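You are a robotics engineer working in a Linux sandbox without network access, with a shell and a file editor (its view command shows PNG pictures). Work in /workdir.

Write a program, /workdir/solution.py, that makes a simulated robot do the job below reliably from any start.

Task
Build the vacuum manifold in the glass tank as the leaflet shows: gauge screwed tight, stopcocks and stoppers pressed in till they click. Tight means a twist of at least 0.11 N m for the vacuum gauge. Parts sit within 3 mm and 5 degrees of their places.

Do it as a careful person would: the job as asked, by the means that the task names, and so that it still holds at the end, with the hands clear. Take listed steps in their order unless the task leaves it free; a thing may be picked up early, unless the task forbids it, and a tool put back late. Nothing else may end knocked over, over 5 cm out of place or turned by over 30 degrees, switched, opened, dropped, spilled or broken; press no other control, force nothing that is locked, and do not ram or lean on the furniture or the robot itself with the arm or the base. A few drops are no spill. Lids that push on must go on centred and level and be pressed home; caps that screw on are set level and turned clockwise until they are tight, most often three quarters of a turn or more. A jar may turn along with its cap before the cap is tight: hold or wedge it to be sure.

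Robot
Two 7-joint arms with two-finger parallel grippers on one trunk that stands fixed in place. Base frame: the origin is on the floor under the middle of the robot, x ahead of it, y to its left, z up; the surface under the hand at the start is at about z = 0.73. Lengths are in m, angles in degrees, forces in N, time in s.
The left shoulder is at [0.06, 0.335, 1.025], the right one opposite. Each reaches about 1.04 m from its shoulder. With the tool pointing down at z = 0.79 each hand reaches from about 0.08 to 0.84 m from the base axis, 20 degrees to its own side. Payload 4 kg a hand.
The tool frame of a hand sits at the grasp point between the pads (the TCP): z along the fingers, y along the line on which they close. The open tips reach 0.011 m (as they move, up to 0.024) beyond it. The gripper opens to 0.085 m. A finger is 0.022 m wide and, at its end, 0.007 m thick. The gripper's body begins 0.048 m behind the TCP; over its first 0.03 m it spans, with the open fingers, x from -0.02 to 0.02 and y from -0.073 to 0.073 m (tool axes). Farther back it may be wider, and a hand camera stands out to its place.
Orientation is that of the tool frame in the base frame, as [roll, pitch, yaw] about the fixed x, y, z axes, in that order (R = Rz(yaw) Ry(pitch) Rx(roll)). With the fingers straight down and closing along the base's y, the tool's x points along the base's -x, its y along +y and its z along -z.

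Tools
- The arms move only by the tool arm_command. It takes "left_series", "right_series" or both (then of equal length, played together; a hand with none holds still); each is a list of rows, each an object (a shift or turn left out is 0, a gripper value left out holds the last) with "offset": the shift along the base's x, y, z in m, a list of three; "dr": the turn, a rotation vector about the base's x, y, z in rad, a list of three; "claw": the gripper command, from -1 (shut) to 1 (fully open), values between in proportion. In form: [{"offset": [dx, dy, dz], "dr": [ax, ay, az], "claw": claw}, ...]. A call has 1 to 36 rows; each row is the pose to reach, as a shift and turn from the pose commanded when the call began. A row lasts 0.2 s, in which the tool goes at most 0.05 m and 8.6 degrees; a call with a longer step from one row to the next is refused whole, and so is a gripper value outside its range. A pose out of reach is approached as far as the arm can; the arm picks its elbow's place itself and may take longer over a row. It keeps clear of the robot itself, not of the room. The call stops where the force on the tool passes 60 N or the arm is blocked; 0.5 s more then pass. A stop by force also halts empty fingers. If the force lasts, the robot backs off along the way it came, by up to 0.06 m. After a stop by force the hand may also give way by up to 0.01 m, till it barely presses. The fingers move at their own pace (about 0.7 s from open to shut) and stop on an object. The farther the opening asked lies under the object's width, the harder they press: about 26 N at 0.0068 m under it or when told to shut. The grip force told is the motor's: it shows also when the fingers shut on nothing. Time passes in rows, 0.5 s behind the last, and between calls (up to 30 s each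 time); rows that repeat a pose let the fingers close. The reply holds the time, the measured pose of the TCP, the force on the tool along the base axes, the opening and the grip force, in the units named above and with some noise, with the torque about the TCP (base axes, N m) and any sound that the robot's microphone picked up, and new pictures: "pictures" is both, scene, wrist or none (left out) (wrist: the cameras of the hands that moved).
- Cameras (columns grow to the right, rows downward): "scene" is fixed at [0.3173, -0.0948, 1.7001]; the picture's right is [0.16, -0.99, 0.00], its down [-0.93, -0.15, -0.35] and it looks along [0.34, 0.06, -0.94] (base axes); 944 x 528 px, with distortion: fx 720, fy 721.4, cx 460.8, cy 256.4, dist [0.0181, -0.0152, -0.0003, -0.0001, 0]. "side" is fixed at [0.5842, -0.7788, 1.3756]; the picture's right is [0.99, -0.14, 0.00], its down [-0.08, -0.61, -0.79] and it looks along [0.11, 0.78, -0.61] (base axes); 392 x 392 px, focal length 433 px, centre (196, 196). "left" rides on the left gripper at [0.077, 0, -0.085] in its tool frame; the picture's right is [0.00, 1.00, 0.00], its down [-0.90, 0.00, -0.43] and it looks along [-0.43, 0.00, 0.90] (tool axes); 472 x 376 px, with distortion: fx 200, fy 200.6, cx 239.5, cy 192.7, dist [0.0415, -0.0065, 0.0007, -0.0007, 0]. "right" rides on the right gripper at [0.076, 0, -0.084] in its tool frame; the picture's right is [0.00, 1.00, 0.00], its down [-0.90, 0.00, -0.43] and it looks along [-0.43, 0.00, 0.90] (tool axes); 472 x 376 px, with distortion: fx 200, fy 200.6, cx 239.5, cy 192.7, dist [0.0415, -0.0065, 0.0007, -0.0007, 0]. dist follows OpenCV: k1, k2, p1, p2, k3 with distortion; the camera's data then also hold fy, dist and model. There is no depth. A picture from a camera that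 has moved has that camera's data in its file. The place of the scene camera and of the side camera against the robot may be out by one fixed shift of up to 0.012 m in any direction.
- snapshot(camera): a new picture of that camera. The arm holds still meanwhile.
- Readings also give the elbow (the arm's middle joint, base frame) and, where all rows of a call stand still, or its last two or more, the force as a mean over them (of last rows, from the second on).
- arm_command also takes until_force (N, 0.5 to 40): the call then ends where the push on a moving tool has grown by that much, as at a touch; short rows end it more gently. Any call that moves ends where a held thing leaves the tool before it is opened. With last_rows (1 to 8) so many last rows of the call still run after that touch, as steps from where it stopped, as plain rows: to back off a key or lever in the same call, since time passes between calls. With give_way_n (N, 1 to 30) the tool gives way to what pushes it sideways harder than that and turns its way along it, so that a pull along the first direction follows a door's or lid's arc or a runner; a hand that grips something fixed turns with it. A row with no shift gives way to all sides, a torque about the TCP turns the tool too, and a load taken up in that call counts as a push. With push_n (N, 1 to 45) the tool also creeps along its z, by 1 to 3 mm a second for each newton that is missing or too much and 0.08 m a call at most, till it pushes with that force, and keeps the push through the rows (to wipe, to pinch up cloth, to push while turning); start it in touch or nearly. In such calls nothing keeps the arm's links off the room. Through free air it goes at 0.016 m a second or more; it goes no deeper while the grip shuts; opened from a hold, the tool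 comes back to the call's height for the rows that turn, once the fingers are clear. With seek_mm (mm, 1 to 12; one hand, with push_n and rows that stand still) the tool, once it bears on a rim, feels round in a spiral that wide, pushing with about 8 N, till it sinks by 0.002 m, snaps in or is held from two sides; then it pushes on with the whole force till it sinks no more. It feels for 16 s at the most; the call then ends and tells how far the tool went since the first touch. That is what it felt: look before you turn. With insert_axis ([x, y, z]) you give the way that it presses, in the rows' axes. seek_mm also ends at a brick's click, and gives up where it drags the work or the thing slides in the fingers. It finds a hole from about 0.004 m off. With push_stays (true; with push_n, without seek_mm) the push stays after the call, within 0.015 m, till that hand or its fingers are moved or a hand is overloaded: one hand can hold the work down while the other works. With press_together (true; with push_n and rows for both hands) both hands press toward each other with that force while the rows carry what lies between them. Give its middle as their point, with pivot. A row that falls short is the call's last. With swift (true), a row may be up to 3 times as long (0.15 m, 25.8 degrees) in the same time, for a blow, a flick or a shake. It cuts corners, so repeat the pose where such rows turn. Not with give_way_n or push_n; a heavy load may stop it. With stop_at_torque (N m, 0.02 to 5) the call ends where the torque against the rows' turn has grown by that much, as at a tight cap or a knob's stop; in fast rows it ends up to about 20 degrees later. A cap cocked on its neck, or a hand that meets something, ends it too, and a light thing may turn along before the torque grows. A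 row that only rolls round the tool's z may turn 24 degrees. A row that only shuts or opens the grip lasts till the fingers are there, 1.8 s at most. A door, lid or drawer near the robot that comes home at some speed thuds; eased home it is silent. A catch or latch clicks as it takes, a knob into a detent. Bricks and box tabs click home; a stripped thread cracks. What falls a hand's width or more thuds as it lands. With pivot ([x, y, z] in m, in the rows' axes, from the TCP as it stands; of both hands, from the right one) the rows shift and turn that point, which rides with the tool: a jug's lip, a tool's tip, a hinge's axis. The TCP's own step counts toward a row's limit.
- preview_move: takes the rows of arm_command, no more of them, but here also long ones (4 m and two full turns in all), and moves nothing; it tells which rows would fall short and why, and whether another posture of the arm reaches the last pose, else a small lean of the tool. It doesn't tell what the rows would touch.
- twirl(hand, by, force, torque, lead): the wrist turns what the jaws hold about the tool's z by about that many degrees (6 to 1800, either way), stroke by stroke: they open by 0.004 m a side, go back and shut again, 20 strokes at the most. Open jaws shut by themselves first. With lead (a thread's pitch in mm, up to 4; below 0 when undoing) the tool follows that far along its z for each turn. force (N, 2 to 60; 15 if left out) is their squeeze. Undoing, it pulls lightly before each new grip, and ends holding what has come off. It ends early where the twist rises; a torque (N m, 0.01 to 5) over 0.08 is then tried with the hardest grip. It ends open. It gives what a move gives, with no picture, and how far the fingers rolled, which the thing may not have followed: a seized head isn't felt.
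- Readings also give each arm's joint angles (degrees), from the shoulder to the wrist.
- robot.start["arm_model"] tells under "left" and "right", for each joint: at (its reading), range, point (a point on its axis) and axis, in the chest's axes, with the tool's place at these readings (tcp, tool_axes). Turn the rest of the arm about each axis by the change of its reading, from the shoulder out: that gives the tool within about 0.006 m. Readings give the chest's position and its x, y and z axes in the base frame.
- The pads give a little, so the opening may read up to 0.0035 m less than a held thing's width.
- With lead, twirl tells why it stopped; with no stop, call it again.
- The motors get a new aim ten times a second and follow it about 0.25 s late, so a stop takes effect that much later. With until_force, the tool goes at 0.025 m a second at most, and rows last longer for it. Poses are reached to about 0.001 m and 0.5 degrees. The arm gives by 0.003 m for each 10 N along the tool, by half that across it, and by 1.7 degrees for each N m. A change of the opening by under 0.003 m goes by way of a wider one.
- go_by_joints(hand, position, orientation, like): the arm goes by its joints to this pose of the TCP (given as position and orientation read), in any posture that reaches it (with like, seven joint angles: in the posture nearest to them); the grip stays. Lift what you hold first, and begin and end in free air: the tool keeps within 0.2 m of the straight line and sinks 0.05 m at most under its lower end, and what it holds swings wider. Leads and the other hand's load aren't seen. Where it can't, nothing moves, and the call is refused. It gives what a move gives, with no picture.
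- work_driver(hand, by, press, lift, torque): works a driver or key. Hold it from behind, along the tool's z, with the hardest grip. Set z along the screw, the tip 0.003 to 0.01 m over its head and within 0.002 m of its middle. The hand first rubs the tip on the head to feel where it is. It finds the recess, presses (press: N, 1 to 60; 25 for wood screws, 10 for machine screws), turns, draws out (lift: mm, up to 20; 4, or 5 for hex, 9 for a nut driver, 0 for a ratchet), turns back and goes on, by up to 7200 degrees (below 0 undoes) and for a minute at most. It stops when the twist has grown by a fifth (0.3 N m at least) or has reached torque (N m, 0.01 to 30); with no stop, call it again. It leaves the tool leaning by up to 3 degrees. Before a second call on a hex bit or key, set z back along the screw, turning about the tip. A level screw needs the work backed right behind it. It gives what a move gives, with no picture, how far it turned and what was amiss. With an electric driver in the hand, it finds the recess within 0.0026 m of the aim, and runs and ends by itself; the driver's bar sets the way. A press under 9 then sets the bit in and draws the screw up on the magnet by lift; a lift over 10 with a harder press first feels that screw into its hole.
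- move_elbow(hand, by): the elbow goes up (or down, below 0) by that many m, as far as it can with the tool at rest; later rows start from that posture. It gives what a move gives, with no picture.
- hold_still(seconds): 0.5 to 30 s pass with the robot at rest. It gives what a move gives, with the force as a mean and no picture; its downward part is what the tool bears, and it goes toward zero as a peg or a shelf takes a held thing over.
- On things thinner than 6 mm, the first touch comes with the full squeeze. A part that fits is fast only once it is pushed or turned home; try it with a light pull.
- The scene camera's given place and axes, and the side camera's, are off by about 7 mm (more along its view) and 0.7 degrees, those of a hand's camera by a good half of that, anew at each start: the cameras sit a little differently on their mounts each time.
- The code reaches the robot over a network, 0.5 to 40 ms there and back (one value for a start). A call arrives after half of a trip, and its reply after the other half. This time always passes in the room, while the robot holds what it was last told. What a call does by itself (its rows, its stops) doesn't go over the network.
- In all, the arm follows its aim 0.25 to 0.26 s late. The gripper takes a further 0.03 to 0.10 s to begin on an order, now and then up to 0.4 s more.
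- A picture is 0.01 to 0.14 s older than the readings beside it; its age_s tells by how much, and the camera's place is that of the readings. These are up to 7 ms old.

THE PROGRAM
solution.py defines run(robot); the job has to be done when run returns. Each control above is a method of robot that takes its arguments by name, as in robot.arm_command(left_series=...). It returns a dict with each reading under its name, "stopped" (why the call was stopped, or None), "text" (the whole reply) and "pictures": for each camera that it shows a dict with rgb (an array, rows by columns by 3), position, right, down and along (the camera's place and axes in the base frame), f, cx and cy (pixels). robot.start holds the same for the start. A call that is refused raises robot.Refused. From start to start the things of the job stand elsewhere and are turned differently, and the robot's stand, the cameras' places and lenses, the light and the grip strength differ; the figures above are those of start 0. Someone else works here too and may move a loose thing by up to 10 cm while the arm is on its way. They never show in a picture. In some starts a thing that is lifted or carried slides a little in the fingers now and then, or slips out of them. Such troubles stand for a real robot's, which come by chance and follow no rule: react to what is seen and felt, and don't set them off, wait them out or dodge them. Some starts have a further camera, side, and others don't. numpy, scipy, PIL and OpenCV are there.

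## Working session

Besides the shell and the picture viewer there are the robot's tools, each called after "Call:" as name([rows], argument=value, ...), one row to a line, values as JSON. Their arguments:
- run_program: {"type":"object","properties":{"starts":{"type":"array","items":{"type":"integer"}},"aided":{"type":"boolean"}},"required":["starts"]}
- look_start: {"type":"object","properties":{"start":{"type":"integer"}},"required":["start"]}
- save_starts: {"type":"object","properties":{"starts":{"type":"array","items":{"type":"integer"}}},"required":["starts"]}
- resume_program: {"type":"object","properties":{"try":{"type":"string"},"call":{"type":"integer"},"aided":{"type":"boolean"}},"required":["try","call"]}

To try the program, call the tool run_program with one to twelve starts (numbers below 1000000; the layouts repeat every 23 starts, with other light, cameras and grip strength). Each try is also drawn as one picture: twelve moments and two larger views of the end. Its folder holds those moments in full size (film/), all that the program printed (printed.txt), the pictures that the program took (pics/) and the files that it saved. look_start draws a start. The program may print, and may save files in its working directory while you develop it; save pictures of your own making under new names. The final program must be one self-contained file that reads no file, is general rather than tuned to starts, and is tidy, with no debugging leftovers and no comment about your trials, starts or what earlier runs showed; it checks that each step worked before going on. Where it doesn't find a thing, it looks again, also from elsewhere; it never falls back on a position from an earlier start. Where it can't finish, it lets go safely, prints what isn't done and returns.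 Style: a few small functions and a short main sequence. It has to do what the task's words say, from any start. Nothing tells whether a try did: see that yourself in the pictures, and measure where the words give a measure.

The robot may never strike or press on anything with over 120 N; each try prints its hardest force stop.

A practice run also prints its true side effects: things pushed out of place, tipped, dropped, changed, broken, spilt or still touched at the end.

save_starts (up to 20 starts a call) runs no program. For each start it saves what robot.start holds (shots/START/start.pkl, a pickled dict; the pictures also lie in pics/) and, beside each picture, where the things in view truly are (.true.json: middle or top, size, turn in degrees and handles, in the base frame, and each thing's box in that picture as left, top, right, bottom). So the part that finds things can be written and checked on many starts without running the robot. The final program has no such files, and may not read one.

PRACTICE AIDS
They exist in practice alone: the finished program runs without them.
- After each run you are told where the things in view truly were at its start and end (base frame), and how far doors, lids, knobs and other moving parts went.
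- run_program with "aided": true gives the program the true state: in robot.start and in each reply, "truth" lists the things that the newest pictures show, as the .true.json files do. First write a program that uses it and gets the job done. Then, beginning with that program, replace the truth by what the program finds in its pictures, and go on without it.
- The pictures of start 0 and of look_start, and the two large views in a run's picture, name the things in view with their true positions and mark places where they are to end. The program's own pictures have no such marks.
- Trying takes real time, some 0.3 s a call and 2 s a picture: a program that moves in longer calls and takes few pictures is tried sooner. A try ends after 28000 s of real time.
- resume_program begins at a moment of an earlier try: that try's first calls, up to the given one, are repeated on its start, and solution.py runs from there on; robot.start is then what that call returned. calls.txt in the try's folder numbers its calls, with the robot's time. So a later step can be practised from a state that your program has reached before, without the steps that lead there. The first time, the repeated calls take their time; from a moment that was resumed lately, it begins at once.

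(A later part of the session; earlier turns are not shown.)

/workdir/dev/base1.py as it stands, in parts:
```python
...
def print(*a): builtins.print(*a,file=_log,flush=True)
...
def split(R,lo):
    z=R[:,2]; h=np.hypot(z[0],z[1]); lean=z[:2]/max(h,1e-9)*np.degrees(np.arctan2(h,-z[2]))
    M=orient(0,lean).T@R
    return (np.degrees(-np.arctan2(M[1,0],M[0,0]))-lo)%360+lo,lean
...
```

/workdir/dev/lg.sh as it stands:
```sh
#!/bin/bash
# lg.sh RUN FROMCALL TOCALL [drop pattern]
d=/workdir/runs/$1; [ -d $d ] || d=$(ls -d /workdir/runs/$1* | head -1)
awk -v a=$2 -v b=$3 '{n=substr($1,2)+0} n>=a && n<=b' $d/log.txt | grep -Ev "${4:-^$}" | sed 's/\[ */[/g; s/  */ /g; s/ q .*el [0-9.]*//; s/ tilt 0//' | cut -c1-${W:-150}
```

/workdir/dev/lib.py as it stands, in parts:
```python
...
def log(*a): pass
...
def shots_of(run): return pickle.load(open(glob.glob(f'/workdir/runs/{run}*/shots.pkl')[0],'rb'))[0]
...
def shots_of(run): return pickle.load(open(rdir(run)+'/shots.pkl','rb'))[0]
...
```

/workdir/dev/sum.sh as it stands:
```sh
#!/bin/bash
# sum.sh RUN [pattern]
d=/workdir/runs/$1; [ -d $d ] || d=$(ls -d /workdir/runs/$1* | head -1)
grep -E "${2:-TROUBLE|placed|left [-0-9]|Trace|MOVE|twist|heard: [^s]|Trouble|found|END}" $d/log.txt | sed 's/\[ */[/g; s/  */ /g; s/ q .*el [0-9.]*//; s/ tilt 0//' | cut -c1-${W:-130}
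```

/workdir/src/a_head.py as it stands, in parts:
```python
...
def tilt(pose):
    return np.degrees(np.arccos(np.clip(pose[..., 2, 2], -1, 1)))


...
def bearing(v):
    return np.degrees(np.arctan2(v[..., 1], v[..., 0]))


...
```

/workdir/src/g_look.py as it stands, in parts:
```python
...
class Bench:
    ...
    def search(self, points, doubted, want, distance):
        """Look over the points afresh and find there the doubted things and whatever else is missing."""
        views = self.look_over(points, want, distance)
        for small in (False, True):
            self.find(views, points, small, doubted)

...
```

Call:
resume_program(try="035_start0", call=418, aided=true)

```text
start 0: the program ran to its end; ended at 954 s after 130 calls; force stops 0; side effects: none; picture: runs/036_start0/film.png
truly, at the start (base frame, m): manifold tank middle [0.643, -0.024, 0.778], turned -98.0 degrees; collecting rack middle [0.502, 0.2, 0.77], turned -99.0 degrees; tank gasket middle [0.523, -0.017, 0.735], turned -91.0 degrees; manifold cover middle [0.526, -0.246, 0.739], turned -91.0 degrees; collecting tube middle [0.641, 0.254, 0.771], turned -90.0 degrees; orange cartridge middle [0.572, 0.192, 0.765], turned -163.0 degrees; collecting tube middle [0.641, 0.218, 0.771], turned -90.0 degrees; green cartridge middle [0.799, 0.278, 0.765], turned 44.0 degrees; collecting tube middle [0.64, 0.182, 0.771], turned -90.0 degrees; purple cartridge middle [0.743, -0.041, 0.765], turned -9.0 degrees; collecting tube middle [0.64, 0.146, 0.771], turned -90.0 degrees; yellow cartridge middle [0.746, 0.095, 0.765], turned 1.0 degrees; vacuum gauge middle [0.71, -0.398, 0.75], turned 113.0 degrees; stopcock middle [0.467, -0.216, 0.746], turned 11.0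 degrees; cartridge stopper middle [0.466, -0.136, 0.739], turned 100.0 degrees; stopcock middle [0.739, -0.089, 0.746], turned 108.0 degrees
truly, at the end (base frame, m): manifold tank middle [0.643, -0.023, 0.778], turned -98.0 degrees; collecting rack middle [0.642, -0.025, 0.782], turned 82.0 degrees; tank gasket middle [0.643, -0.023, 0.825], turned 81.0 degrees; manifold cover middle [0.642, -0.022, 0.835], turned -99.0 degrees; collecting tube middle [0.636, -0.065, 0.783], turned 171.0 degrees; orange cartridge middle [0.572, 0.192, 0.765], turned -163.0 degrees; collecting tube middle [0.648, 0.015, 0.783], turned 171.0 degrees; green cartridge middle [0.799, 0.278, 0.765], turned 44.0 degrees; collecting tube middle [0.652, 0.048, 0.783], turned 81.0 degrees; purple cartridge middle [0.743, -0.041, 0.765], turned -9.0 degrees; collecting tube middle [0.631, -0.098, 0.783], turned 145.0 degrees; yellow cartridge middle [0.746, 0.095, 0.765], turned 1.0 degrees; vacuum gauge middle [0.642, -0.022, 0.856], turned 80.0 degrees; stopcock middle [0.645, 0.017, 0.852], turned -89.0 degrees; cartridge stopper middle [0.466, -0.136, 0.739], turned 100.0 degrees; stopcock middle [0.739, -0.089, 0.746], turned 108.0 degrees
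EXC ine 2002, in run
    if 'before' in globals(): before(b, seats)
                              ~~~~~~^^^^^^^^^^
  File "solution.py", line 2027, in before
    raise ValueError('done')
ValueError: done

real 980
```

```bash
cd /workdir; W=150 bash dev/sum.sh 036 "TRIAL|TQ|placed|Error|TROUBLE"
```

```text
[426 792] TRIAL rock 1.5 clicks 0 tool y in cover [-0. -1. -0.]
[427 793] TQ 1.5 [3. 8. 3.] [0.5 -0.1 -0.4] clicks 0
[428 794] TQ -1.5 [3. 2. -1.] [0. 0.1 1.6] clicks -1
[429 795] TQ 0 [-1. -6. 2.] [-1.9 -0.5 1.1] clicks 0
[430 796] TQ twist 6 [2. 2. -2.] clicks -1
[434 800] placed stopcock 0.89 True [-0.5 -0.1 0. ] [0. 0. 6.7] T[-0.3 0.3 0.5] dyaw -0.5
[434 800] TQ end clicks 0
[442 810] TRIAL rock 3 clicks 0 tool y in cover [0.1 -1. -0. ]
[443 811] TQ 3 [2. 14. -1.] [0.7 -0.7 1.9] clicks 0
[444 812] TQ -3 [1. -4. -1.] [-1.6 0.7 2.4] clicks 0
[445 813] TQ 0 [0. 9. 2.] [-2.3 -1.5 2.7] clicks 0
[446 814] TQ twist -6 [0. 8. -3.] clicks 0
[449 817] placed stopcock 0.88 True [-0.5 -0.3 0. ] [0. 0. 2.] T[-0.3 0.3 0.5] dyaw -0.7
[449 817] TQ end clicks 0
[456 830] TRIAL side 1 clicks -1 tool y in cover [-0. 1. -0.]
[457 832] TQ 1 [-2. 3. -2.] [0.4 0.2 0.6] clicks 0
[458 833] TQ -1 [4. 1. 1.] [1.1 0. 0.7] clicks 0
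[459 834] TQ 0 [-2. 6. 3.] [-0.9 -0.1 2.1] clicks -1
[460 835] TQ twist 6 [-1. 2. -3.] clicks -1
[464 839] placed stopcock 0.92 True [-1.7 0.2 0. ] [0. 0. 7.2] T[-0.1 0.1 0.5] dyaw 0.0
[464 839] TQ end clicks 0
[470 852] TRIAL side 2 clicks -1 tool y in cover [0.1 -1. 0. ]
[471 853] TQ 2 [-6. -6. -1.] [2.6 -1.5 1.4] clicks -1
[472 854] TQ -2 [4. 10. 3.] [-2.2 0.5 0.7] clicks -1
[473 856] TQ 0 [-5. 3. -1.] [-0.7 -0.9 0.6] clicks -1
[474 857] TQ twist -6 [-5. 4. 0.] clicks -1
[479 862] placed stopcock 0.86 True [0. -0.1 0. ] [0. 0. 2.2] T[0.2 0.2 0.5] dyaw 0.1
[479 862] TQ end clicks 0
[484 874] TRIAL pull 1.5 clicks 0 tool y in cover [-0. 1. 0.]
[485 875] TQ 1.5 [1. -2. -4.] [-0.1 -0.5 0.2] clicks -1
[486 876] TQ -1.5 [4. 1. 2.] [0.2 0.5 2.5] clicks -1
[487 877] TQ 0 [5. 1. -3.] [-0.6 2. 2.7] clicks -1
[488 879] TQ twist 6 [1. 3. 0.] clicks -1
[492 882] placed stopcock 0.9 True [-0.5 0.8 0. ] [0. 0. 5.7] T[-0.3 -0.6 0.5] dyaw 0.5
[492 882] TQ end clicks 0
[498 890] TRIAL rocky 3 clicks 0 tool y in cover [-0.1 1. 0. ]
[499 891] TQ 3 [-1. 1. 1.] [0.2 0.2 2.7] clicks -1
[500 893] TQ -3 [-4. -5. -1.] [1.1 -2.4 2. ] clicks 0
[501 894] TQ 0 [-4. -2. 0.] [2.1 1.3 3.1] clicks 0
[502 895] TQ twist -6 [1. -9. 1.] clicks 0
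[505 897] placed stopcock 0.92 True [-1.2 1.7 0. ] [0. 0. 0.3] T[0.4 0.3 0.5] dyaw 1.0
[505 897] TQ end clicks 0
[510 905] TRIAL rock 2 clicks 0 tool y in cover [-0. 1. -0.]
[511 906] TQ 2 [-1. -6. 2.] [-2.3 -1.1 1. ] clicks 0
[512 907] TQ -2 [-2. 7. -3.] [0.3 -1.6 2.8] clicks 0
[513 909] TQ 0 [1. 6. 3.] [0.2 -2.4 2.1] clicks 0
[514 910] TQ twist 6 [-4. 0. 1.] clicks -1
[518 914] placed stopcock 0.91 True [-0.8 1.9 0. ] [0. 0. 3.1] T[-0. -0.8 0.5] dyaw 1.2
[518 914] TQ end clicks 0
[526 924] TRIAL rock 4 clicks 0 tool y in cover [-0. 1. -0.]
[527 926] TQ 4 [-3. -4. -2.] [1.6 -0.6 3. ] clicks -1
[528 927] TQ -4 [-10. 13. 3.] [0.6 -2.9 2.9] clicks 0
[529 928] TQ 0 [-3. -11. 2.] [1.7 -0.9 2.4] clicks 0
[530 929] TQ twist -6 [-2. -8. 4.] clicks 0
[533 932] placed stopcock 0.91 True [-1.5 1.4 0. ] [0. 0. 5.] T[-0.3 -0.2 0.5] dyaw -0.8
[533 932] TQ end clicks 0
[540 946] TRIAL wig 6 clicks 0 tool y in cover [0.1 -1. -0. ]
[541 947] TQ 6 [1. -4. -1.] [1. 0.6 -0.3] clicks -1
[542 948] TQ -6 [0. 1. 2.] [-0.1 0. 2.6] clicks -1
[543 949] TQ 0 [2. -1. -3.] [-0.1 -0.3 1.2] clicks -1
[544 950] TQ twist 6 [0. -4. -1.] clicks -1
[548 954] placed stopcock 0.87 True [-1.4 1.3 0. ] [0. 0. 10.4] T[-0.4 0.1 0.5] dyaw -0.1
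[548 954] TQ end clicks 0
 raise ValueError('done')
ValueError: done
```

```bash
cd /workdir/dev; cat > t60.py <<'EOF'
from lib import *
S=shots_of('035_start0')
for i in list(range(87,97))+list(range(105,116)): print(i,S[i]['call'],S[i]['state'][S[i]['cam']+'_orientation'],end='; ')
EOF
python3 t60.py; echo; cd ..; W=170 bash dev/lg.sh 035_start0 455 475 '  snap'; grep -E "^46[0-3] |^47[0-2] " runs/035_start0/calls.txt; W=170 bash dev/lg.sh 036 434 449 '  snap'
```

```text
87 445 [179.7, 8.1, 65.8]; 88 447 [-179.8, 8.3, 73.1]; 89 455 [179.7, 8.1, 65.8]; 90 457 [-180.0, 8.2, 70.1]; 91 465 [-179.9, 7.9, 65.8]; 92 467 [179.9, 8.2, 70.2]; 93 475 [179.8, 8.1, 65.9]; 94 477 [179.9, 8.2, 70.5]; 95 485 [-179.9, 7.8, 65.7]; 96 487 [179.9, 8.2, 69.2]; 105 546 [180.0, -0.4, 110.1]; 106 548 [-179.9, 0.1, 114.3]; 107 556 [179.8, 0.2, 110.7]; 108 558 [-179.8, 0.0, 114.8]; 109 567 [180.0, -0.5, 110.8]; 110 569 [179.9, 0.2, 115.3]; 111 579 [180.0, 0.1, 110.8]; 112 581 [179.9, 0.1, 114.2]; 113 590 [-179.8, -0.1, 110.8]; 114 592 [-179.9, 0.0, 114.8]; 115 602 [180.0, 0.0, -150.1]; 
[455 821] placed stopcock 0.77 True [-0.2 0. 0. ] [0. 0. 4.3] T[0.3 0.3 0.5] dyaw -0.1
[456 822] r arm 2 p [637.5 -61.1 912.4] w 36.0 F [-0.1, -0.2, -0.2] Mz 0.0
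[457 822] seen * stopcock 0.9 was 0.82 [-0.1 -0.1 0. ] -0.3 T[0.5 0.4 0.5] dyaw 0.2
[458 824] r arm 3 p [637.5 -61.1 895.7] w 36.0 F [0.0, 0.0, -0.9] Mz -0.02
[459 825] r arm 4 until_force=4 p [637.6 -61.4 884.5] w 36.0 F [0.2, -0.1, -0.7] Mz -0.01
[460 826] r arm 2 p [637.2 -60.3 884.9] w 36.0 F [-0.8, -0.4, 0.0] Mz -0.01
[461 827] r arm 1 p [637.6 -60.5 884.9] w 14.3 F [0.9, -0.9, -0.2] Mz -0.04
[462 828] r arm 2 push_n=3 p [637.7 -60.3 884.8] w 14.0 F [-0.2, -0.8, 5.0] Mz 0.01
[463 830] r arm 1 p [637.7 -60.3 884.8] w 36.7 F [0.0, -0.4, 0.0] Mz 0.0
[464 831] r arm 5 p [637.8 -60.1 926.5] w 36.7 F [0.0, 0.0, 0.6] Mz 0.03
[465 831] placed stopcock 0.76 True [-0.6 0.2 0. ] [0. 0. 4.6] T[0.8 0.1 0.5] dyaw -0.4
[466 832] r arm 2 p [637.5 -61.2 913.1] w 36.7 F [-0.1, -0.7, -0.5] Mz -0.01
[467 832] seen * stopcock 0.89 was 0.82 [0.5 -0.2 0. ] -1.1 T[0.3 0.3 0.5] dyaw 0.7
[468 834] r arm 3 p [636.7 -60.6 896.1] w 36.7 F [-0.1, -0.4, 0.1] Mz -0.02
[469 835] r arm 4 until_force=4 p [637.7 -59.4 884.2] w 36.1 F [1.1, -0.1, 0.0] Mz -0.01
[470 836] r arm 2 p [637.6 -60.4 884.1] w 36.3 F [0.0, -0.1, -1.1] Mz 0.04
[471 837] r arm 1 p [637.5 -60.4 884. ] w 14.2 F [-0.5, 0.0, 0.3] Mz -0.02
[472 838] r arm 2 push_n=3 p [637.7 -60.4 883.9] w 14.0 F [-0.2, -0.8, 2.8] Mz 0.02
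[473 839] r arm 1 p [637.5 -60.4 881.5] w 36.4 F [-0.3, 0.3, -0.4] Mz -0.04
[474 841] r arm 5 p [638. -60.3 926.5] w 36.4 F [-0.2, -0.6, 0.2] Mz -0.01
[475 841] placed stopcock 0.81 True [-0.1 0.3 0. ] [0. 0. 4.5] T[0.2 0. 0.5] dyaw -0.3
460 826.0 s arm_command
461 827.2 s arm_command
462 828.1 s arm_command
463 829.5 s arm_command
470 835.9 s arm_command
471 837.1 s arm_command
472 838.0 s arm_command
[434 800] placed stopcock 0.89 True [-0.5 -0.1 0. ] [0. 0. 6.7] T[-0.3 0.3 0.5] dyaw -0.5
[434 800] TQ end clicks 0
[435 803] l arm 2 p [650.1 15.2 910.7] w 36.9 F [0.2, 0.0, -0.6] Mz 0.01
[436 803] seen * stopcock 0.83 was 0.85 [0.3 -0.4 0. ] -1.7 T[-0.6 0.7 0.5] dyaw 1.3
[437 804] l arm 3 p [648.6 14.3 893.9] w 36.9 F [-0.4, -0.4, 0.0] Mz 0.01
[438 805] l arm 2 p [650. 16. 894.2] w 36.9 F [-0.3, -0.1, 0.6] Mz 0.0
[439 806] l arm 2 p [648.8 14.8 894.3] w 36.9 F [-0.3, -0.8, -0.2] Mz 0.01
[440 808] l arm 4 until_force=4 p [649. 15.9 884.9] w 36.9 F [-0.4, -0.7, 0.6] Mz -0.02
[441 809] l arm 2 p [649.3 14.8 884.9] w 36.9 F [0.1, -0.4, 0.7] Mz 0.02
[442 810] l arm 1 p [649.1 14.8 884.8] w 15.1 F [-1.0, -0.4, 0.3] Mz -0.01
[442 810] TRIAL rock 3 clicks 0 tool y in cover [0.1 -1. -0. ]
[443 811] l arm 3 p [647.5 15. 884.8] w 15.1 F [0.7, -0.7, 1.9] Mz -0.01
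[443 811] TQ 3 [2. 14. -1.] [0.7 -0.7 1.9] clicks 0
[444 812] l arm 3 p [651.1 14.5 885.6] w 15.0 F [-1.6, 0.7, 2.4] Mz -0.01
[444 812] TQ -3 [1. -4. -1.] [-1.6 0.7 2.4] clicks 0
[445 813] l arm 3 p [649.2 14.7 884.6] w 15.0 F [-2.3, -1.5, 2.7] Mz 0.02
[445 813] TQ 0 [0. 9. 2.] [-2.3 -1.5 2.7] clicks 0
[446 814] l arm 3 p [649. 14.7 884.6] w 15.0 F [-1.8, -1.7, 4.2] Mz -0.03
[446 814] TQ twist -6 [0. 8. -3.] clicks 0
[447 816] l arm 1 p [649.4 15.3 882.7] w 36.5 F [-0.2, 0.4, -0.1] Mz 0.01
[448 817] l arm 5 p [648.9 14.1 928.5] w 36.5 F [-0.5, 0.0, 0.0] Mz -0.07
[449 817] placed stopcock 0.88 True [-0.5 -0.3 0. ] [0. 0. 2.] T[-0.3 0.3 0.5] dyaw -0.7
[449 817] TQ end clicks 0
```

```bash
cd /workdir/dev; cat > t61.py <<'EOF'
from lib import *
import re
R=[]
for f in sorted(glob.glob('/workdir/runs/03[45]_*/log.txt')):
    run=f.split('/')[-2]; S=shots_of(run); last=None; hold=None
    for l in open(f):
        m=re.search(r' snap (\d+) ',l)
        if m: last=int(m[1])
        if 'hold stopcock' in l: hold=S[last]['held'][0][1]; m=re.search(r'is T.*dyaw ([-\d.]+)',l); hd=float(m[1]) if m else np.nan
        m=re.search(r'placed stopcock [\d.]+ (\w+) \[[^\]]*\] \[([^\]]*)\](.*dyaw ([-\d.]+))?',l)
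        if m and hold is not None:
            y=inv(hold)[:3,1]; rel=bearing(y)%360
            R.append((round(rel%45),round(rel),round(float(m[2].split()[2])+float(m[4] or 0),1),hd,round(180-tilt(hold)))); hold=None
for k in sorted({r[0] for r in R}): print(k,[(int(r[1]),r[2],r[3],r[4]) for r in R if r[0]==k])
EOF
python3 t61.py
```

```text
0 [(90, 2.3, 1.9, 8), (180, 0.5, -0.6, 0), (270, -0.4, -1.1, 0), (270, 0.6, nan, 16), (90, -0.1, -0.1, 0), (90, -0.9, -1.0, 0), (270, -1.5, nan, 8), (90, 3.3, 3.4, 8), (270, 0.1, 0.8, 8), (90, 2.1, 2.3, 0), (270, -1.0, -1.3, 0), (90, -3.5, nan, 0), (270, -20.5, nan, 0), (270, 0.4, -0.3, 0)]
15 [(195, -1.6, nan, 0), (240, -2.6, nan, 16), (105, -1.4, nan, 8), (240, -2.4, 0.7, 8), (195, -1.2, -1.2, 0), (195, -0.5, nan, 8), (105, 0.3, 0.2, 25), (195, -0.7, nan, 8), (285, -9.7, 0.4, 0), (195, -0.2, nan, 8), (105, -0.6, nan, 8), (195, 0.1, 0.6, 0), (195, -0.5, -0.3, 8), (105, 0.5, nan, 8), (240, -4.5, nan, 8)]
30 [(255, 4.5, nan, 35), (165, 0.6, 0.2, 0), (165, 0.6, nan, 0), (75, 0.7, nan, 8), (120, 1.1, nan, 0), (75, 7.2, 6.8, 8), (120, 3.4, nan, 0)]
```

```bash
cd /workdir; wc -l src/*.py; cat src/f_arm.py
```

```text
    90 src/a_head.py
   277 src/b_model.py
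   202 src/c_view.py
   228 src/d_find.py
    79 src/e_room.py
   194 src/f_arm.py
   207 src/g_look.py
   193 src/h_plan.py
   246 src/i_act.py
   210 src/j_job.py
  1926 total

# ---------------------------------------------------------------- moving an arm

UPPER_ARM, FOREARM, WRIST, REACH = 421, 314.5, 310, 718
USUAL_JOINTS = (-10, 10, -10, 105, 0, 65, 0)
DOWN = np.diag([-1, 1, -1])


class Trouble(Exception):
    """A step did not work, and these things may no longer be where they were."""

    def __init__(self, message, *doubted):
        super().__init__(message)
        self.doubted = doubted


def attitude(spin, lean):
    """The tool's axes: fingers down, spun about the vertical, then leaning by a level vector of degrees."""
    return turn(np.cross(lean, Z)) @ turn(np.multiply.outer(spin, Z)) @ DOWN


def paced(poses, step, angle=8):
    """Poses along the way through these, at most a step and an angle apart; the first is left out."""
    shift, turning = gap(poses[:-1], poses[1:])
    times = np.r_[0, np.cumsum(np.maximum(norm(shift) / step, norm(turning) / angle) + 1e-6)]
    ticks = spread(0, times[-1], 1)[1:]
    return frame(np.transpose([np.interp(ticks, times, poses[:, i, 3]) for i in range(3)]),
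                 Slerp(times, Rotation.from_matrix(poses[:, :3, :3]))(ticks).as_matrix())


class Arm:
    def __init__(self, robot, hand):
        self.robot, self.hand, self.side = robot, hand, HANDS[hand]
        self.shoulder = np.array(robot.start['chest position']) * 1000 + [60, 335 * self.side, 0]
        self.camera, self.tone, self.load, self.hold, self.parked, self.clicks = None, None, None, None, False, 0
        self.read(robot.start)
        self.socket = inv(self.pose) @ camera_pose(robot.start['pictures'][hand])

    def read(self, reply):
        """Take in a reply. The load, if there is one, moves with the hand, as hold tells."""
        place, angles, opening, self.force, self.torque, self.joints = (
            np.array(reply[f'{self.hand}_{name}'])
            for name in ('position', 'orientation', 'grip_width', 'ft_force', 'wrist_torque', 'joint angles'))
        self.pose = frame(place * 1000, Rotation.from_euler('xyz', angles, degrees=True).as_matrix())
        self.opening, self.stopped = opening * 1000, reply['stopped']
        heard = ' '.join(re.findall(r'heard:.*', reply['text']))
        self.clicks += heard.count('snap') - heard.count('pop')
        if self.load:
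            self.load.pose = self.pose @ self.hold

    def picture(self):
        picture = self.robot.snapshot(camera=self.hand)['pictures'][self.hand]
        mount = self.camera.mount if self.camera else np.zeros(6)
        return View(self.hand, picture, self.pose, self.opening, self.socket, mount)

    def view(self):
        view = self.picture()
        classify(view, self.tone)
        return view

    def watch_load(self, view):
        """Follow the load if it has slid or tipped in the fingers."""
        held, views = Thing(self.load.kind, self.hold), [view.in_hand()]
        pads, up, long = Z * (fingertip(self.opening) - 6), self.pose[2, :3], not held.shape.small
        spin = self.hold[:3, 2] * (5 if held.kind == 'stopcock' else 0.2 * long)
        tight, loose = (motions([X * (0.3 + long), Y * 0.15, up * slide], [Y, spin]) for slide in (0.3, 1.5))
        seen = kept = best_fit(held, [(self.hold, tight)], views, [], pads)
        follow_lever(kept, views, [], tight, pads)
        if kept.score < 0.5:
            slid = best_fit(held, [(shifted(turned(self.hold, Y * tip, pads), -up * drop), loose) for drop, tip in
                                   lattice((0, 3, 6, 9, 12), (0, -5, 5, -10, 10, -17, 17, -25, 25))], views, [], pads)
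            follow_lever(slid, views, [], tight, pads)
            seen = slid if slid.score > max(kept.score + 0.25, 0.55) else kept
        log('   hold', held.kind, round(kept.score, 2), *(['slid', round(slid.score, 2), round(norm(slid.skin - held.skin).max(), 1), 'TAKEN' * (seen is slid)] if kept.score < 0.5 else []), 'change', *gap(self.hold, seen.pose), 'was', tdiff(self.load), 'is', tdiff(Thing(held.kind, self.pose @ seen.pose)))
        if seen.score > 0.35 and (seen is not kept or held.kind not in ('tube', 'rack')):
            self.hold, self.load.pose = seen.pose, self.pose @ seen.pose

    def body(self):
        return Thing('hand', self.pose, hand_shape(round(self.opening)))

    def outline(self):
        """Points on the hand and its load, in the tool's frame."""
        skin = hand_shape(round(self.opening)).skin
        return np.r_[skin, apply(self.hold, self.load.shape.skin[::3])] if self.load else skin

    def posture(self, poses, about=160):
        """The way from shoulder to wrist, the lean, and the twist of the wrist away from the arm's bearing."""
        span = poses[..., :3, 3] - WRIST * poses[..., :3, 2] - self.shoulder
        lean = unit(poses[..., :3, 2] * [1, 1, 0]) * (180 - tilt(poses))[..., None]
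        spin = np.degrees(np.arctan2(-poses[..., 1, 0] - poses[..., 0, 1], poses[..., 1, 1] - poses[..., 0, 0]))
        return span, lean, (self.side * (spin - bearing(span)) - about + 180) % 360 + about - 180

    def stance(self, place, lean, twist):
        span = place - WRIST * attitude(0, lean)[..., 2] - self.shoulder
        return frame(place, attitude(bearing(span) + self.side * twist, lean))

    def strain(self, poses):
        """How near the poses are to the arm's limits: 0 is easy, beyond 1 is out of reach."""
        span, _, twist = self.posture(poses)
        far, along = norm(span), poses[..., :3, 2]
        slope = np.arcsin(span[..., 2] / far) - np.arccos(np.clip(
            (far ** 2 + FOREARM ** 2 - UPPER_ARM ** 2) / (2 * far * FOREARM), -1, 1))
        bend = np.degrees(slope - np.arctan2(along[..., 2], np.sum(along * heading(bearing(span)), -1)))
        return np.max([0 * far, 1 + (far - REACH) / 60, (400 - far) / 80, (bend - 97) / 13, (30 - bend) / 20,
                       (np.abs(twist - 160) - 125) / 25, (-self.side * span[..., 1] - 400) / 130], 0)

    def drawn_in(self, poses, least):
        """The poses moved toward the shoulder by so much, or by more where they are out of reach."""
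        span = self.posture(poses)[0]
        excess = norm(span[:, :2]) - np.sqrt(np.maximum(REACH ** 2 - span[:, 2] ** 2, 300 ** 2))
        return shifted(poses, -heading(bearing(span)) * np.maximum(excess, least)[:, None])

    def shaft(self, pose, start, end):
        """Poses straight above this one from one height to another, drawn in where they are out of reach."""
        return self.drawn_in(shifted(pose, np.outer(spread(start, end, 15), Z)), 0)

    def route(self, goal, relief, start=None):
        """Poses that lead the hand and its load up, over all that is in the way, and down to the goal."""
        ends, outline = np.array([self.pose if start is None else start, goal]), self.outline()
        about = np.clip(165 - self.joints[6], 90, 250) if start is None else 160
        span, lean, twist = self.posture(ends, np.array([about, 160]))
        spin = bearing(span) + self.side * twist
        effort = max(norm(gap(*ends)[0]) / 15, (np.ptp(spin) + norm(lean[1] - lean[0])) / 6, 1)
        shares = np.c_[spread(1, 0, 1 / effort), spread(0, 1, 1 / effort)]
        poses = frame(shares @ ends[:, :3, 3], attitude(shares @ spin, shares @ lean))
        for _ in range(15):
            rise = np.maximum(relief.depth(apply(poses, outline)) + 15, 0)
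            heights = poses[:, 2, 3] + ndimage.maximum_filter1d(rise * (rise < 380), 3)
            poses[:, 2, 3] = np.minimum(np.maximum.accumulate(heights), np.maximum.accumulate(heights[::-1])[::-1])
            poses = self.drawn_in(poses, 15 * ndimage.maximum_filter1d(rise >= 380, 5))
            if rise.max() < 1:
                break
        up, down = poses[[0, -1], 2, 3] - ends[:, 2, 3]
        return np.concatenate([self.shaft(ends[0], 0, up)[1:], poses, self.shaft(goal, down, 0)[:-1], [goal]])

    def rows(self, poses):
        rows, last = [], 0 * Z
        for shift, turning in zip(*gap(self.pose, np.array(poses))):
            last = min(turning, turning - 360 * unit(turning), key=lambda option: norm(option - last))
            rows.append({'offset': list(shift / 1000), 'dr': list(np.radians(last))})
        return rows

    def manages(self, poses):
        """Whether the arm can go through these poses from where it is."""
        some = poses[np.unique(np.int_(np.linspace(0, len(poses) - 1, 36)))]
        try:
            return 'every row is in reach' in self.robot.preview_move(**{f'{self.hand}_series': self.rows(some)})['text']
        except self.robot.Refused:
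            return False

    def command(self, poses, opening=None, **options):
        rows = self.rows(poses)
        if opening is not None:
            rows[0]['claw'] = opening / 42.5 - 1
        self.parked = False
        self.read(self.robot.arm_command(**{f'{self.hand}_series': rows}, **options))
        if self.load and self.opening < GRIPS[self.load.kind].width - 4:
            lost, self.load = self.load, None
            raise Trouble(f'the {lost.kind} slipped out of the fingers', lost)

    def follow(self, poses, step=40, opening=None, **options):
        """Go through the poses; returns whether something stopped the hand."""
        rows = paced(np.array([self.pose, *poses]), step)
        for part in np.array_split(np.r_[rows, rows[-1:]], len(rows) // 35 + 1):
            self.command([*paced(np.array([self.pose, part[0]]), 48, 8.5), *part[1:]], opening, **options)
            if self.stopped:
                return True
        return False

    def go(self, poses, step=40, opening=None, **options):
        if self.follow(poses, step, opening, **options):
            raise Trouble(f'the {self.hand} hand was stopped on its way')

    def rise(self, height, step=12):
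        self.go(self.shaft(self.pose, 0, height)[1:], step)

    def tidy_posture(self):
        """Bring elbow and wrist back to their usual posture, with the hand where it is."""
        if np.abs(self.joints - USUAL_JOINTS)[2:6].max() > 60:
            angles = Rotation.from_matrix(self.pose[:3, :3]).as_euler('xyz', degrees=True)
            with contextlib.suppress(self.robot.Refused):
                self.read(self.robot.go_by_joints(hand=self.hand, position=list(self.pose[:3, 3] / 1000),
                                                  orientation=list(angles), like=[*USUAL_JOINTS[:6], self.joints[6]]))

    def settle(self, pose, within=0.6, tries=3):
        """Take out the error that a move has left."""
        for _ in range(tries):
            shift, turning = gap(self.pose, pose)
            if norm(shift[:2]) < within and abs(shift[2]) < 1.2 and norm(turning) < 0.5:
                break
            self.go([pose], 10)

    def grip(self, opening):
        self.command([self.pose], opening)
```

```bash
cd /workdir; cat src/g_look.py
```

```text
# ---------------------------------------------------------------- looking round

OUTLOOKS = [((480, 230, 950), (0, 0, 0), 30), ((560, 40, 930), (20, 0, 0), 45), ((590, 100, 945), (22, -12, 0), 120),
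            ((610, 50, 945), (36, 0, 0), 215), ((520, 130, 930), (10, 0, 0), 215), ((560, 100, 940), (20, 15, 0), 290)]
PARTS = ['tank', 'rack', 'gasket', 'cover', 'tube stand', 'parts stand', 'gauge', *CARTRIDGES,
         *['tube', 'stopcock', 'stopper'] * 4]
OVERHEAD = TABLE + 85


class Bench:
    """The two arms, and the things known on the table in front of them, the leaflet first."""

    def __init__(self, robot):
        self.arms = [Arm(robot, hand) for hand in HANDS]
        self.things, self.confirmed, self.wall, self.beside = [], set(), TABLE, TABLE

    def the(self, kind):
        return next((thing for thing in self.things if thing.kind == kind), None)

    def loose(self):
        return [thing for thing in self.things[1:] if not thing.base and all(arm.load is not thing for arm in self.arms)]

    def others(self, *things):
        return [thing for thing in self.things if thing not in things]

    def riders(self, thing):
        """The parts that have been fitted to a thing, and those fitted to them."""
        return [rider for part in self.things if part.base is thing for rider in (part, *self.riders(part))]

    def move(self, thing, pose):
        thing.pose = pose
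        for rider in self.riders(thing):
            rider.pose = rider.seat.goal

    def missing(self):
        return list((Counter(PARTS) - Counter(thing.kind for thing in self.things)).elements())

    def relief(self, arm, floor=OVERHEAD):
        """What this arm has to pass over, with room for unknown things up to the floor."""
        hands = [other.body() for other in self.arms if other is not arm]
        return Relief(self.others(arm.load) + hands, np.maximum(self.beside, floor))

    def travel(self, arm, goal, opening=None):
        """Take the hand to the goal; the other hand makes way."""
        self.park(*[other for other in self.arms if other is not arm])
        arm.go(arm.route(goal, self.relief(arm)), opening=opening)

    def park(self, arm):
        if not arm.parked:
            goal = arm.stance(np.array([330, 460 * arm.side, 1010]), 0 * Z, np.clip(165 - arm.joints[6], 60, 200))
            arm.follow(arm.route(goal, self.relief(arm)))
            if not arm.load:
                arm.tidy_posture()
            arm.parked = True

    def first_look(self):
        """Views of the table from a few fixed, high poses; they tell how the cameras sit and where the leaflet is."""
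        views = []
        for arm in self.arms:
            for place, lean, twist in OUTLOOKS:
                mirror = np.array([1, arm.side, 1])
                self.travel(arm, arm.stance(place * mirror, lean * mirror, twist))
                views.append(arm.picture())
            arm.camera, arm.tone = views[-1], usual_table_tone(views[-len(OUTLOOKS):])
            for view in views[-len(OUTLOOKS):]:
                classify(view, arm.tone)
        self.things = [find_leaflet(views, calibrate(views))]
        self.wall, self.beside = surroundings(self.things[0])
        return views

    def viewpoints(self, arm, aims, distance, relief):
        """Poses of the hand, clear of everything, from which its camera has one of the aims in the middle."""
        leans = np.r_[[(0, 0)], lattice((22, 45), (-70, -35, 0, 35, 70))]
        aim, lean, twist = lattice(range(len(aims)), range(len(leans)), (30, 80, 130, 180, 230, 290)).T
        lean = heading(bearing(aims[aim] - arm.shoulder) + leans[lean, 1]) * leans[lean, :1]
        sight = apply(arm.camera.on_hand, np.array([0, -0.2, 0.98]) * distance)
        poses = arm.stance(aims[aim], lean, twist) @ frame(-sight)
        rise = relief.depth(apply(poses, arm.outline()[::2])) + 15
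        poses = shifted(poses, Z * np.maximum(rise, 0)[:, None])
        return poses[(arm.strain(poses) < 1) & (rise < 120)]

    def next_view(self, arms, points, need, earlier, distance, floor):
        """The arm and the pose whose view best adds to what the earlier ones show of the points."""
        some = np.random.default_rng(len(earlier)).choice(len(points), 10, p=need ** 2 / np.sum(need ** 2))
        aims = np.r_[[need @ points / need.sum()], points[some] if np.ptp(points, axis=0).max() > distance else points[:0]]
        eyes, options = np.array([view.eye for view in earlier] + [1e4 * Z]), []
        for arm in arms:
            poses = self.viewpoints(arm, aims, distance, self.relief(arm, floor))
            cameras = poses @ arm.camera.on_hand
            fresh = ramp(norm(cameras[:, None, :3, 3] - eyes).min(1), 0, distance / 2)
            shift, turning = gap(arm.pose, poses) if len(poses) else (poses[:, 0], poses[:, 0])
            ease = 1 / (1 + norm(shift) / 2000 + norm(turning) / 700 + arm.strain(poses) / 10 + arm.parked / 4)
            gains = np.minimum(arm.camera.worth(points, distance, cameras) * fresh[:, None], need) * ease[:, None]
            blocks = self.things + [other.body() for other in self.arms if other is not arm and not other.parked]
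            options += [(gains[i, ~hidden(cameras[i, :3, 3], points, blocks)].sum(), arm, poses[i])
                        for i in np.argsort(-gains.sum(1))[:30]]
        for gain, arm, pose in sorted(options, key=lambda option: -option[0])[:8]:
            if gain > 0.02 * len(points) and arm.manages(arm.route(pose, self.relief(arm))):
                return arm, pose
        return None, None

    def look_over(self, points, want, distance, floor=OVERHEAD, views=()):
        """Add views, from about this distance, till each point has been seen from as many sides as wanted."""
        views, arms = list(views), [arm for arm in self.arms if not arm.load]
        for _ in range(24):
            seen = sum(view.worth(points, distance) * ~hidden(view.eye, points, self.things) for view in views)
            need = np.clip(want - seen + np.zeros(len(points)), 0, 1)
            arm, pose = self.next_view(arms, points, need, views, distance, floor) if need.mean() > 0.03 else (None, None)
            if not arm:
                break
            self.travel(arm, pose)
            views.append(arm.view())
        return views

    def find(self, views, points, small, doubted=()):
        """Find the doubted things and the missing ones, either the small or the large, round the points."""
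        stale = [thing for thing in doubted if thing.shape.small == small]
        wanted = [kind for kind in self.missing() if SHAPES[kind].small == small] + [thing.kind for thing in stale]
        known = self.others(*[t for thing in doubted if thing.shape.small >= small for t in (thing, *self.riders(thing))])
        for new in Search(views, points, known).find(wanted) if wanted else ():
            old = min((t for t in stale if t.kind == new.kind), key=lambda t: norm(t.middle - new.middle), default=None)
            if new.kind == 'tank' and (new.pose[:3, 0] @ old.pose[:3, 0] < 0 if old else faces_back(new, views)):
                new.pose = new.pose @ frame(axes=turn(Z * 180))
            log('   found', new.kind, new.middle, round(tilt(new.pose)), round(new.score, 2), old and gap(old.pose, new.pose)[0], tdiff(new))
            if old:
                stale.remove(old)
                if norm(old.middle - new.middle) < 3:
                    self.confirmed.add(old)
                old.score = new.score
                self.move(old, new.pose)
            else:
                self.things.append(new)
        self.things = self.others(*[thing for thing in stale if not self.riders(thing)])

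    def search(self, points, doubted, want, distance):
        """Look over the points afresh and find there the doubted things and whatever else is missing."""
        views = self.look_over(points, want, distance)
        for small in (False, True):
            self.find(views, points, small, doubted)

    def inspect(self, thing):
        """Look at a thing from nearby and settle anew what it is and how it lies."""
        self.search(thing.skin[::len(thing.skin) // 40] + Z, [thing], 1.3 if thing.shape.small else 0.8, 180)

    def company(self, thing):
        """The thing and all that may have moved with it: the stand that it is in, and the parts on or near either."""
        stands = [t for t in self.things if t.kind in STANDS and support(thing.middle + Z * 100, [t]) > TABLE]
        return list({thing, *stands, *[t for t in self.loose() for large in (thing, *stands)
                                       if t.shape.small and norm(t.middle - large.middle) < large.shape.radius]})

    def look_for(self, doubted=()):
        """Find things that are no longer where they were, and any other that is missing."""
        for thing in doubted:
            if thing in self.things:
                around = thing.middle * [1, 1, 0] + lattice(spread(-110, 110, 20), spread(-110, 110, 20), [TABLE + 20])
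                self.search(around, self.company(thing), 1.7, 220)
        for distance in (260, 190):
            if self.missing():
                self.search(table_points(self.things[0], 30), [t for t in self.loose() if t.score < 0.5], 2, distance)

    def survey(self):
        views = self.first_look()
        points = table_points(self.things[0], 30)
        views = self.look_over(points, 3, 300, OVERHEAD + 35, views)
        for small in (False, True):
            self.find(views, points, small)
            refine(views, [thing for thing in self.loose() if thing.score > 0.5])
        log('mounts', *[arm.camera.mount for arm in self.arms])
        for thing in self.loose():
            if thing.kind != 'tube' and (thing.score < 0.55 or tilt(thing.pose) > 3):
                self.inspect(thing)
        self.look_for()

    def showing(self, thing, views):
        points, others = apply(thing.pose, thing.shape.edges[::3, 0]), self.others(thing)
        return [view for view in views if view.shows(points, others).mean() > 0.4]

    def refit(self, thing, views):
        """The thing where the views show it, with how clearly they do; not a number if they cannot tell."""
        seen, views = Thing(thing.kind, thing.pose), self.showing(thing, views)
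        seen.score = np.nan
        if views:
            starts = [(shifted(thing.pose, way), slack_of(thing)) for way in (0 * Z, *3.5 * heading(np.arange(0, 360, 60)))]
            seen = best_fit(thing, starts, views, self.others(thing))
        follow_lever(seen, views, self.others(thing), slack_of(seen))
        return seen

    def check(self, arm, place, focus):
        """Take a picture, refit the load and the thing in focus to it, and see that the things round the place
        are still there."""
        view, doubted = arm.view(), []
        if arm.load:
            arm.watch_load(view)
        for thing in self.things[1:]:
            near = thing in self.loose() and thing.kind != 'tube' and norm((thing.middle - place)[:2]) < 110 + thing.shape.radius
            if thing is focus or near:
                seen = self.refit(thing, [view])
                if thing is focus or seen.score < 0.4: log('   seen', '*' * (thing is focus), thing.kind, round(seen.score, 2), 'was', round(thing.score, 2), gap(thing.pose, seen.pose)[0], round(gap(thing.pose, seen.pose)[1][2], 1), tdiff(seen))
                jump = norm(seen.skin - thing.skin).max() * bool(arm.load)
                if seen.score < (0.2 if thing is not focus else 0.65 if jump > 3.5 else 0.35):
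                    doubted += [self.the('tank') if thing.base else thing] * (thing not in self.confirmed)
                    self.confirmed |= {thing} if thing.base else set()
                elif thing is focus and seen.score > 0.75 * (1.5 < jump <= 3.5):
                    self.move(thing, seen.pose)
        if doubted:
            raise Trouble(f'the {doubted[0].kind} was not where it had been', *doubted)
```

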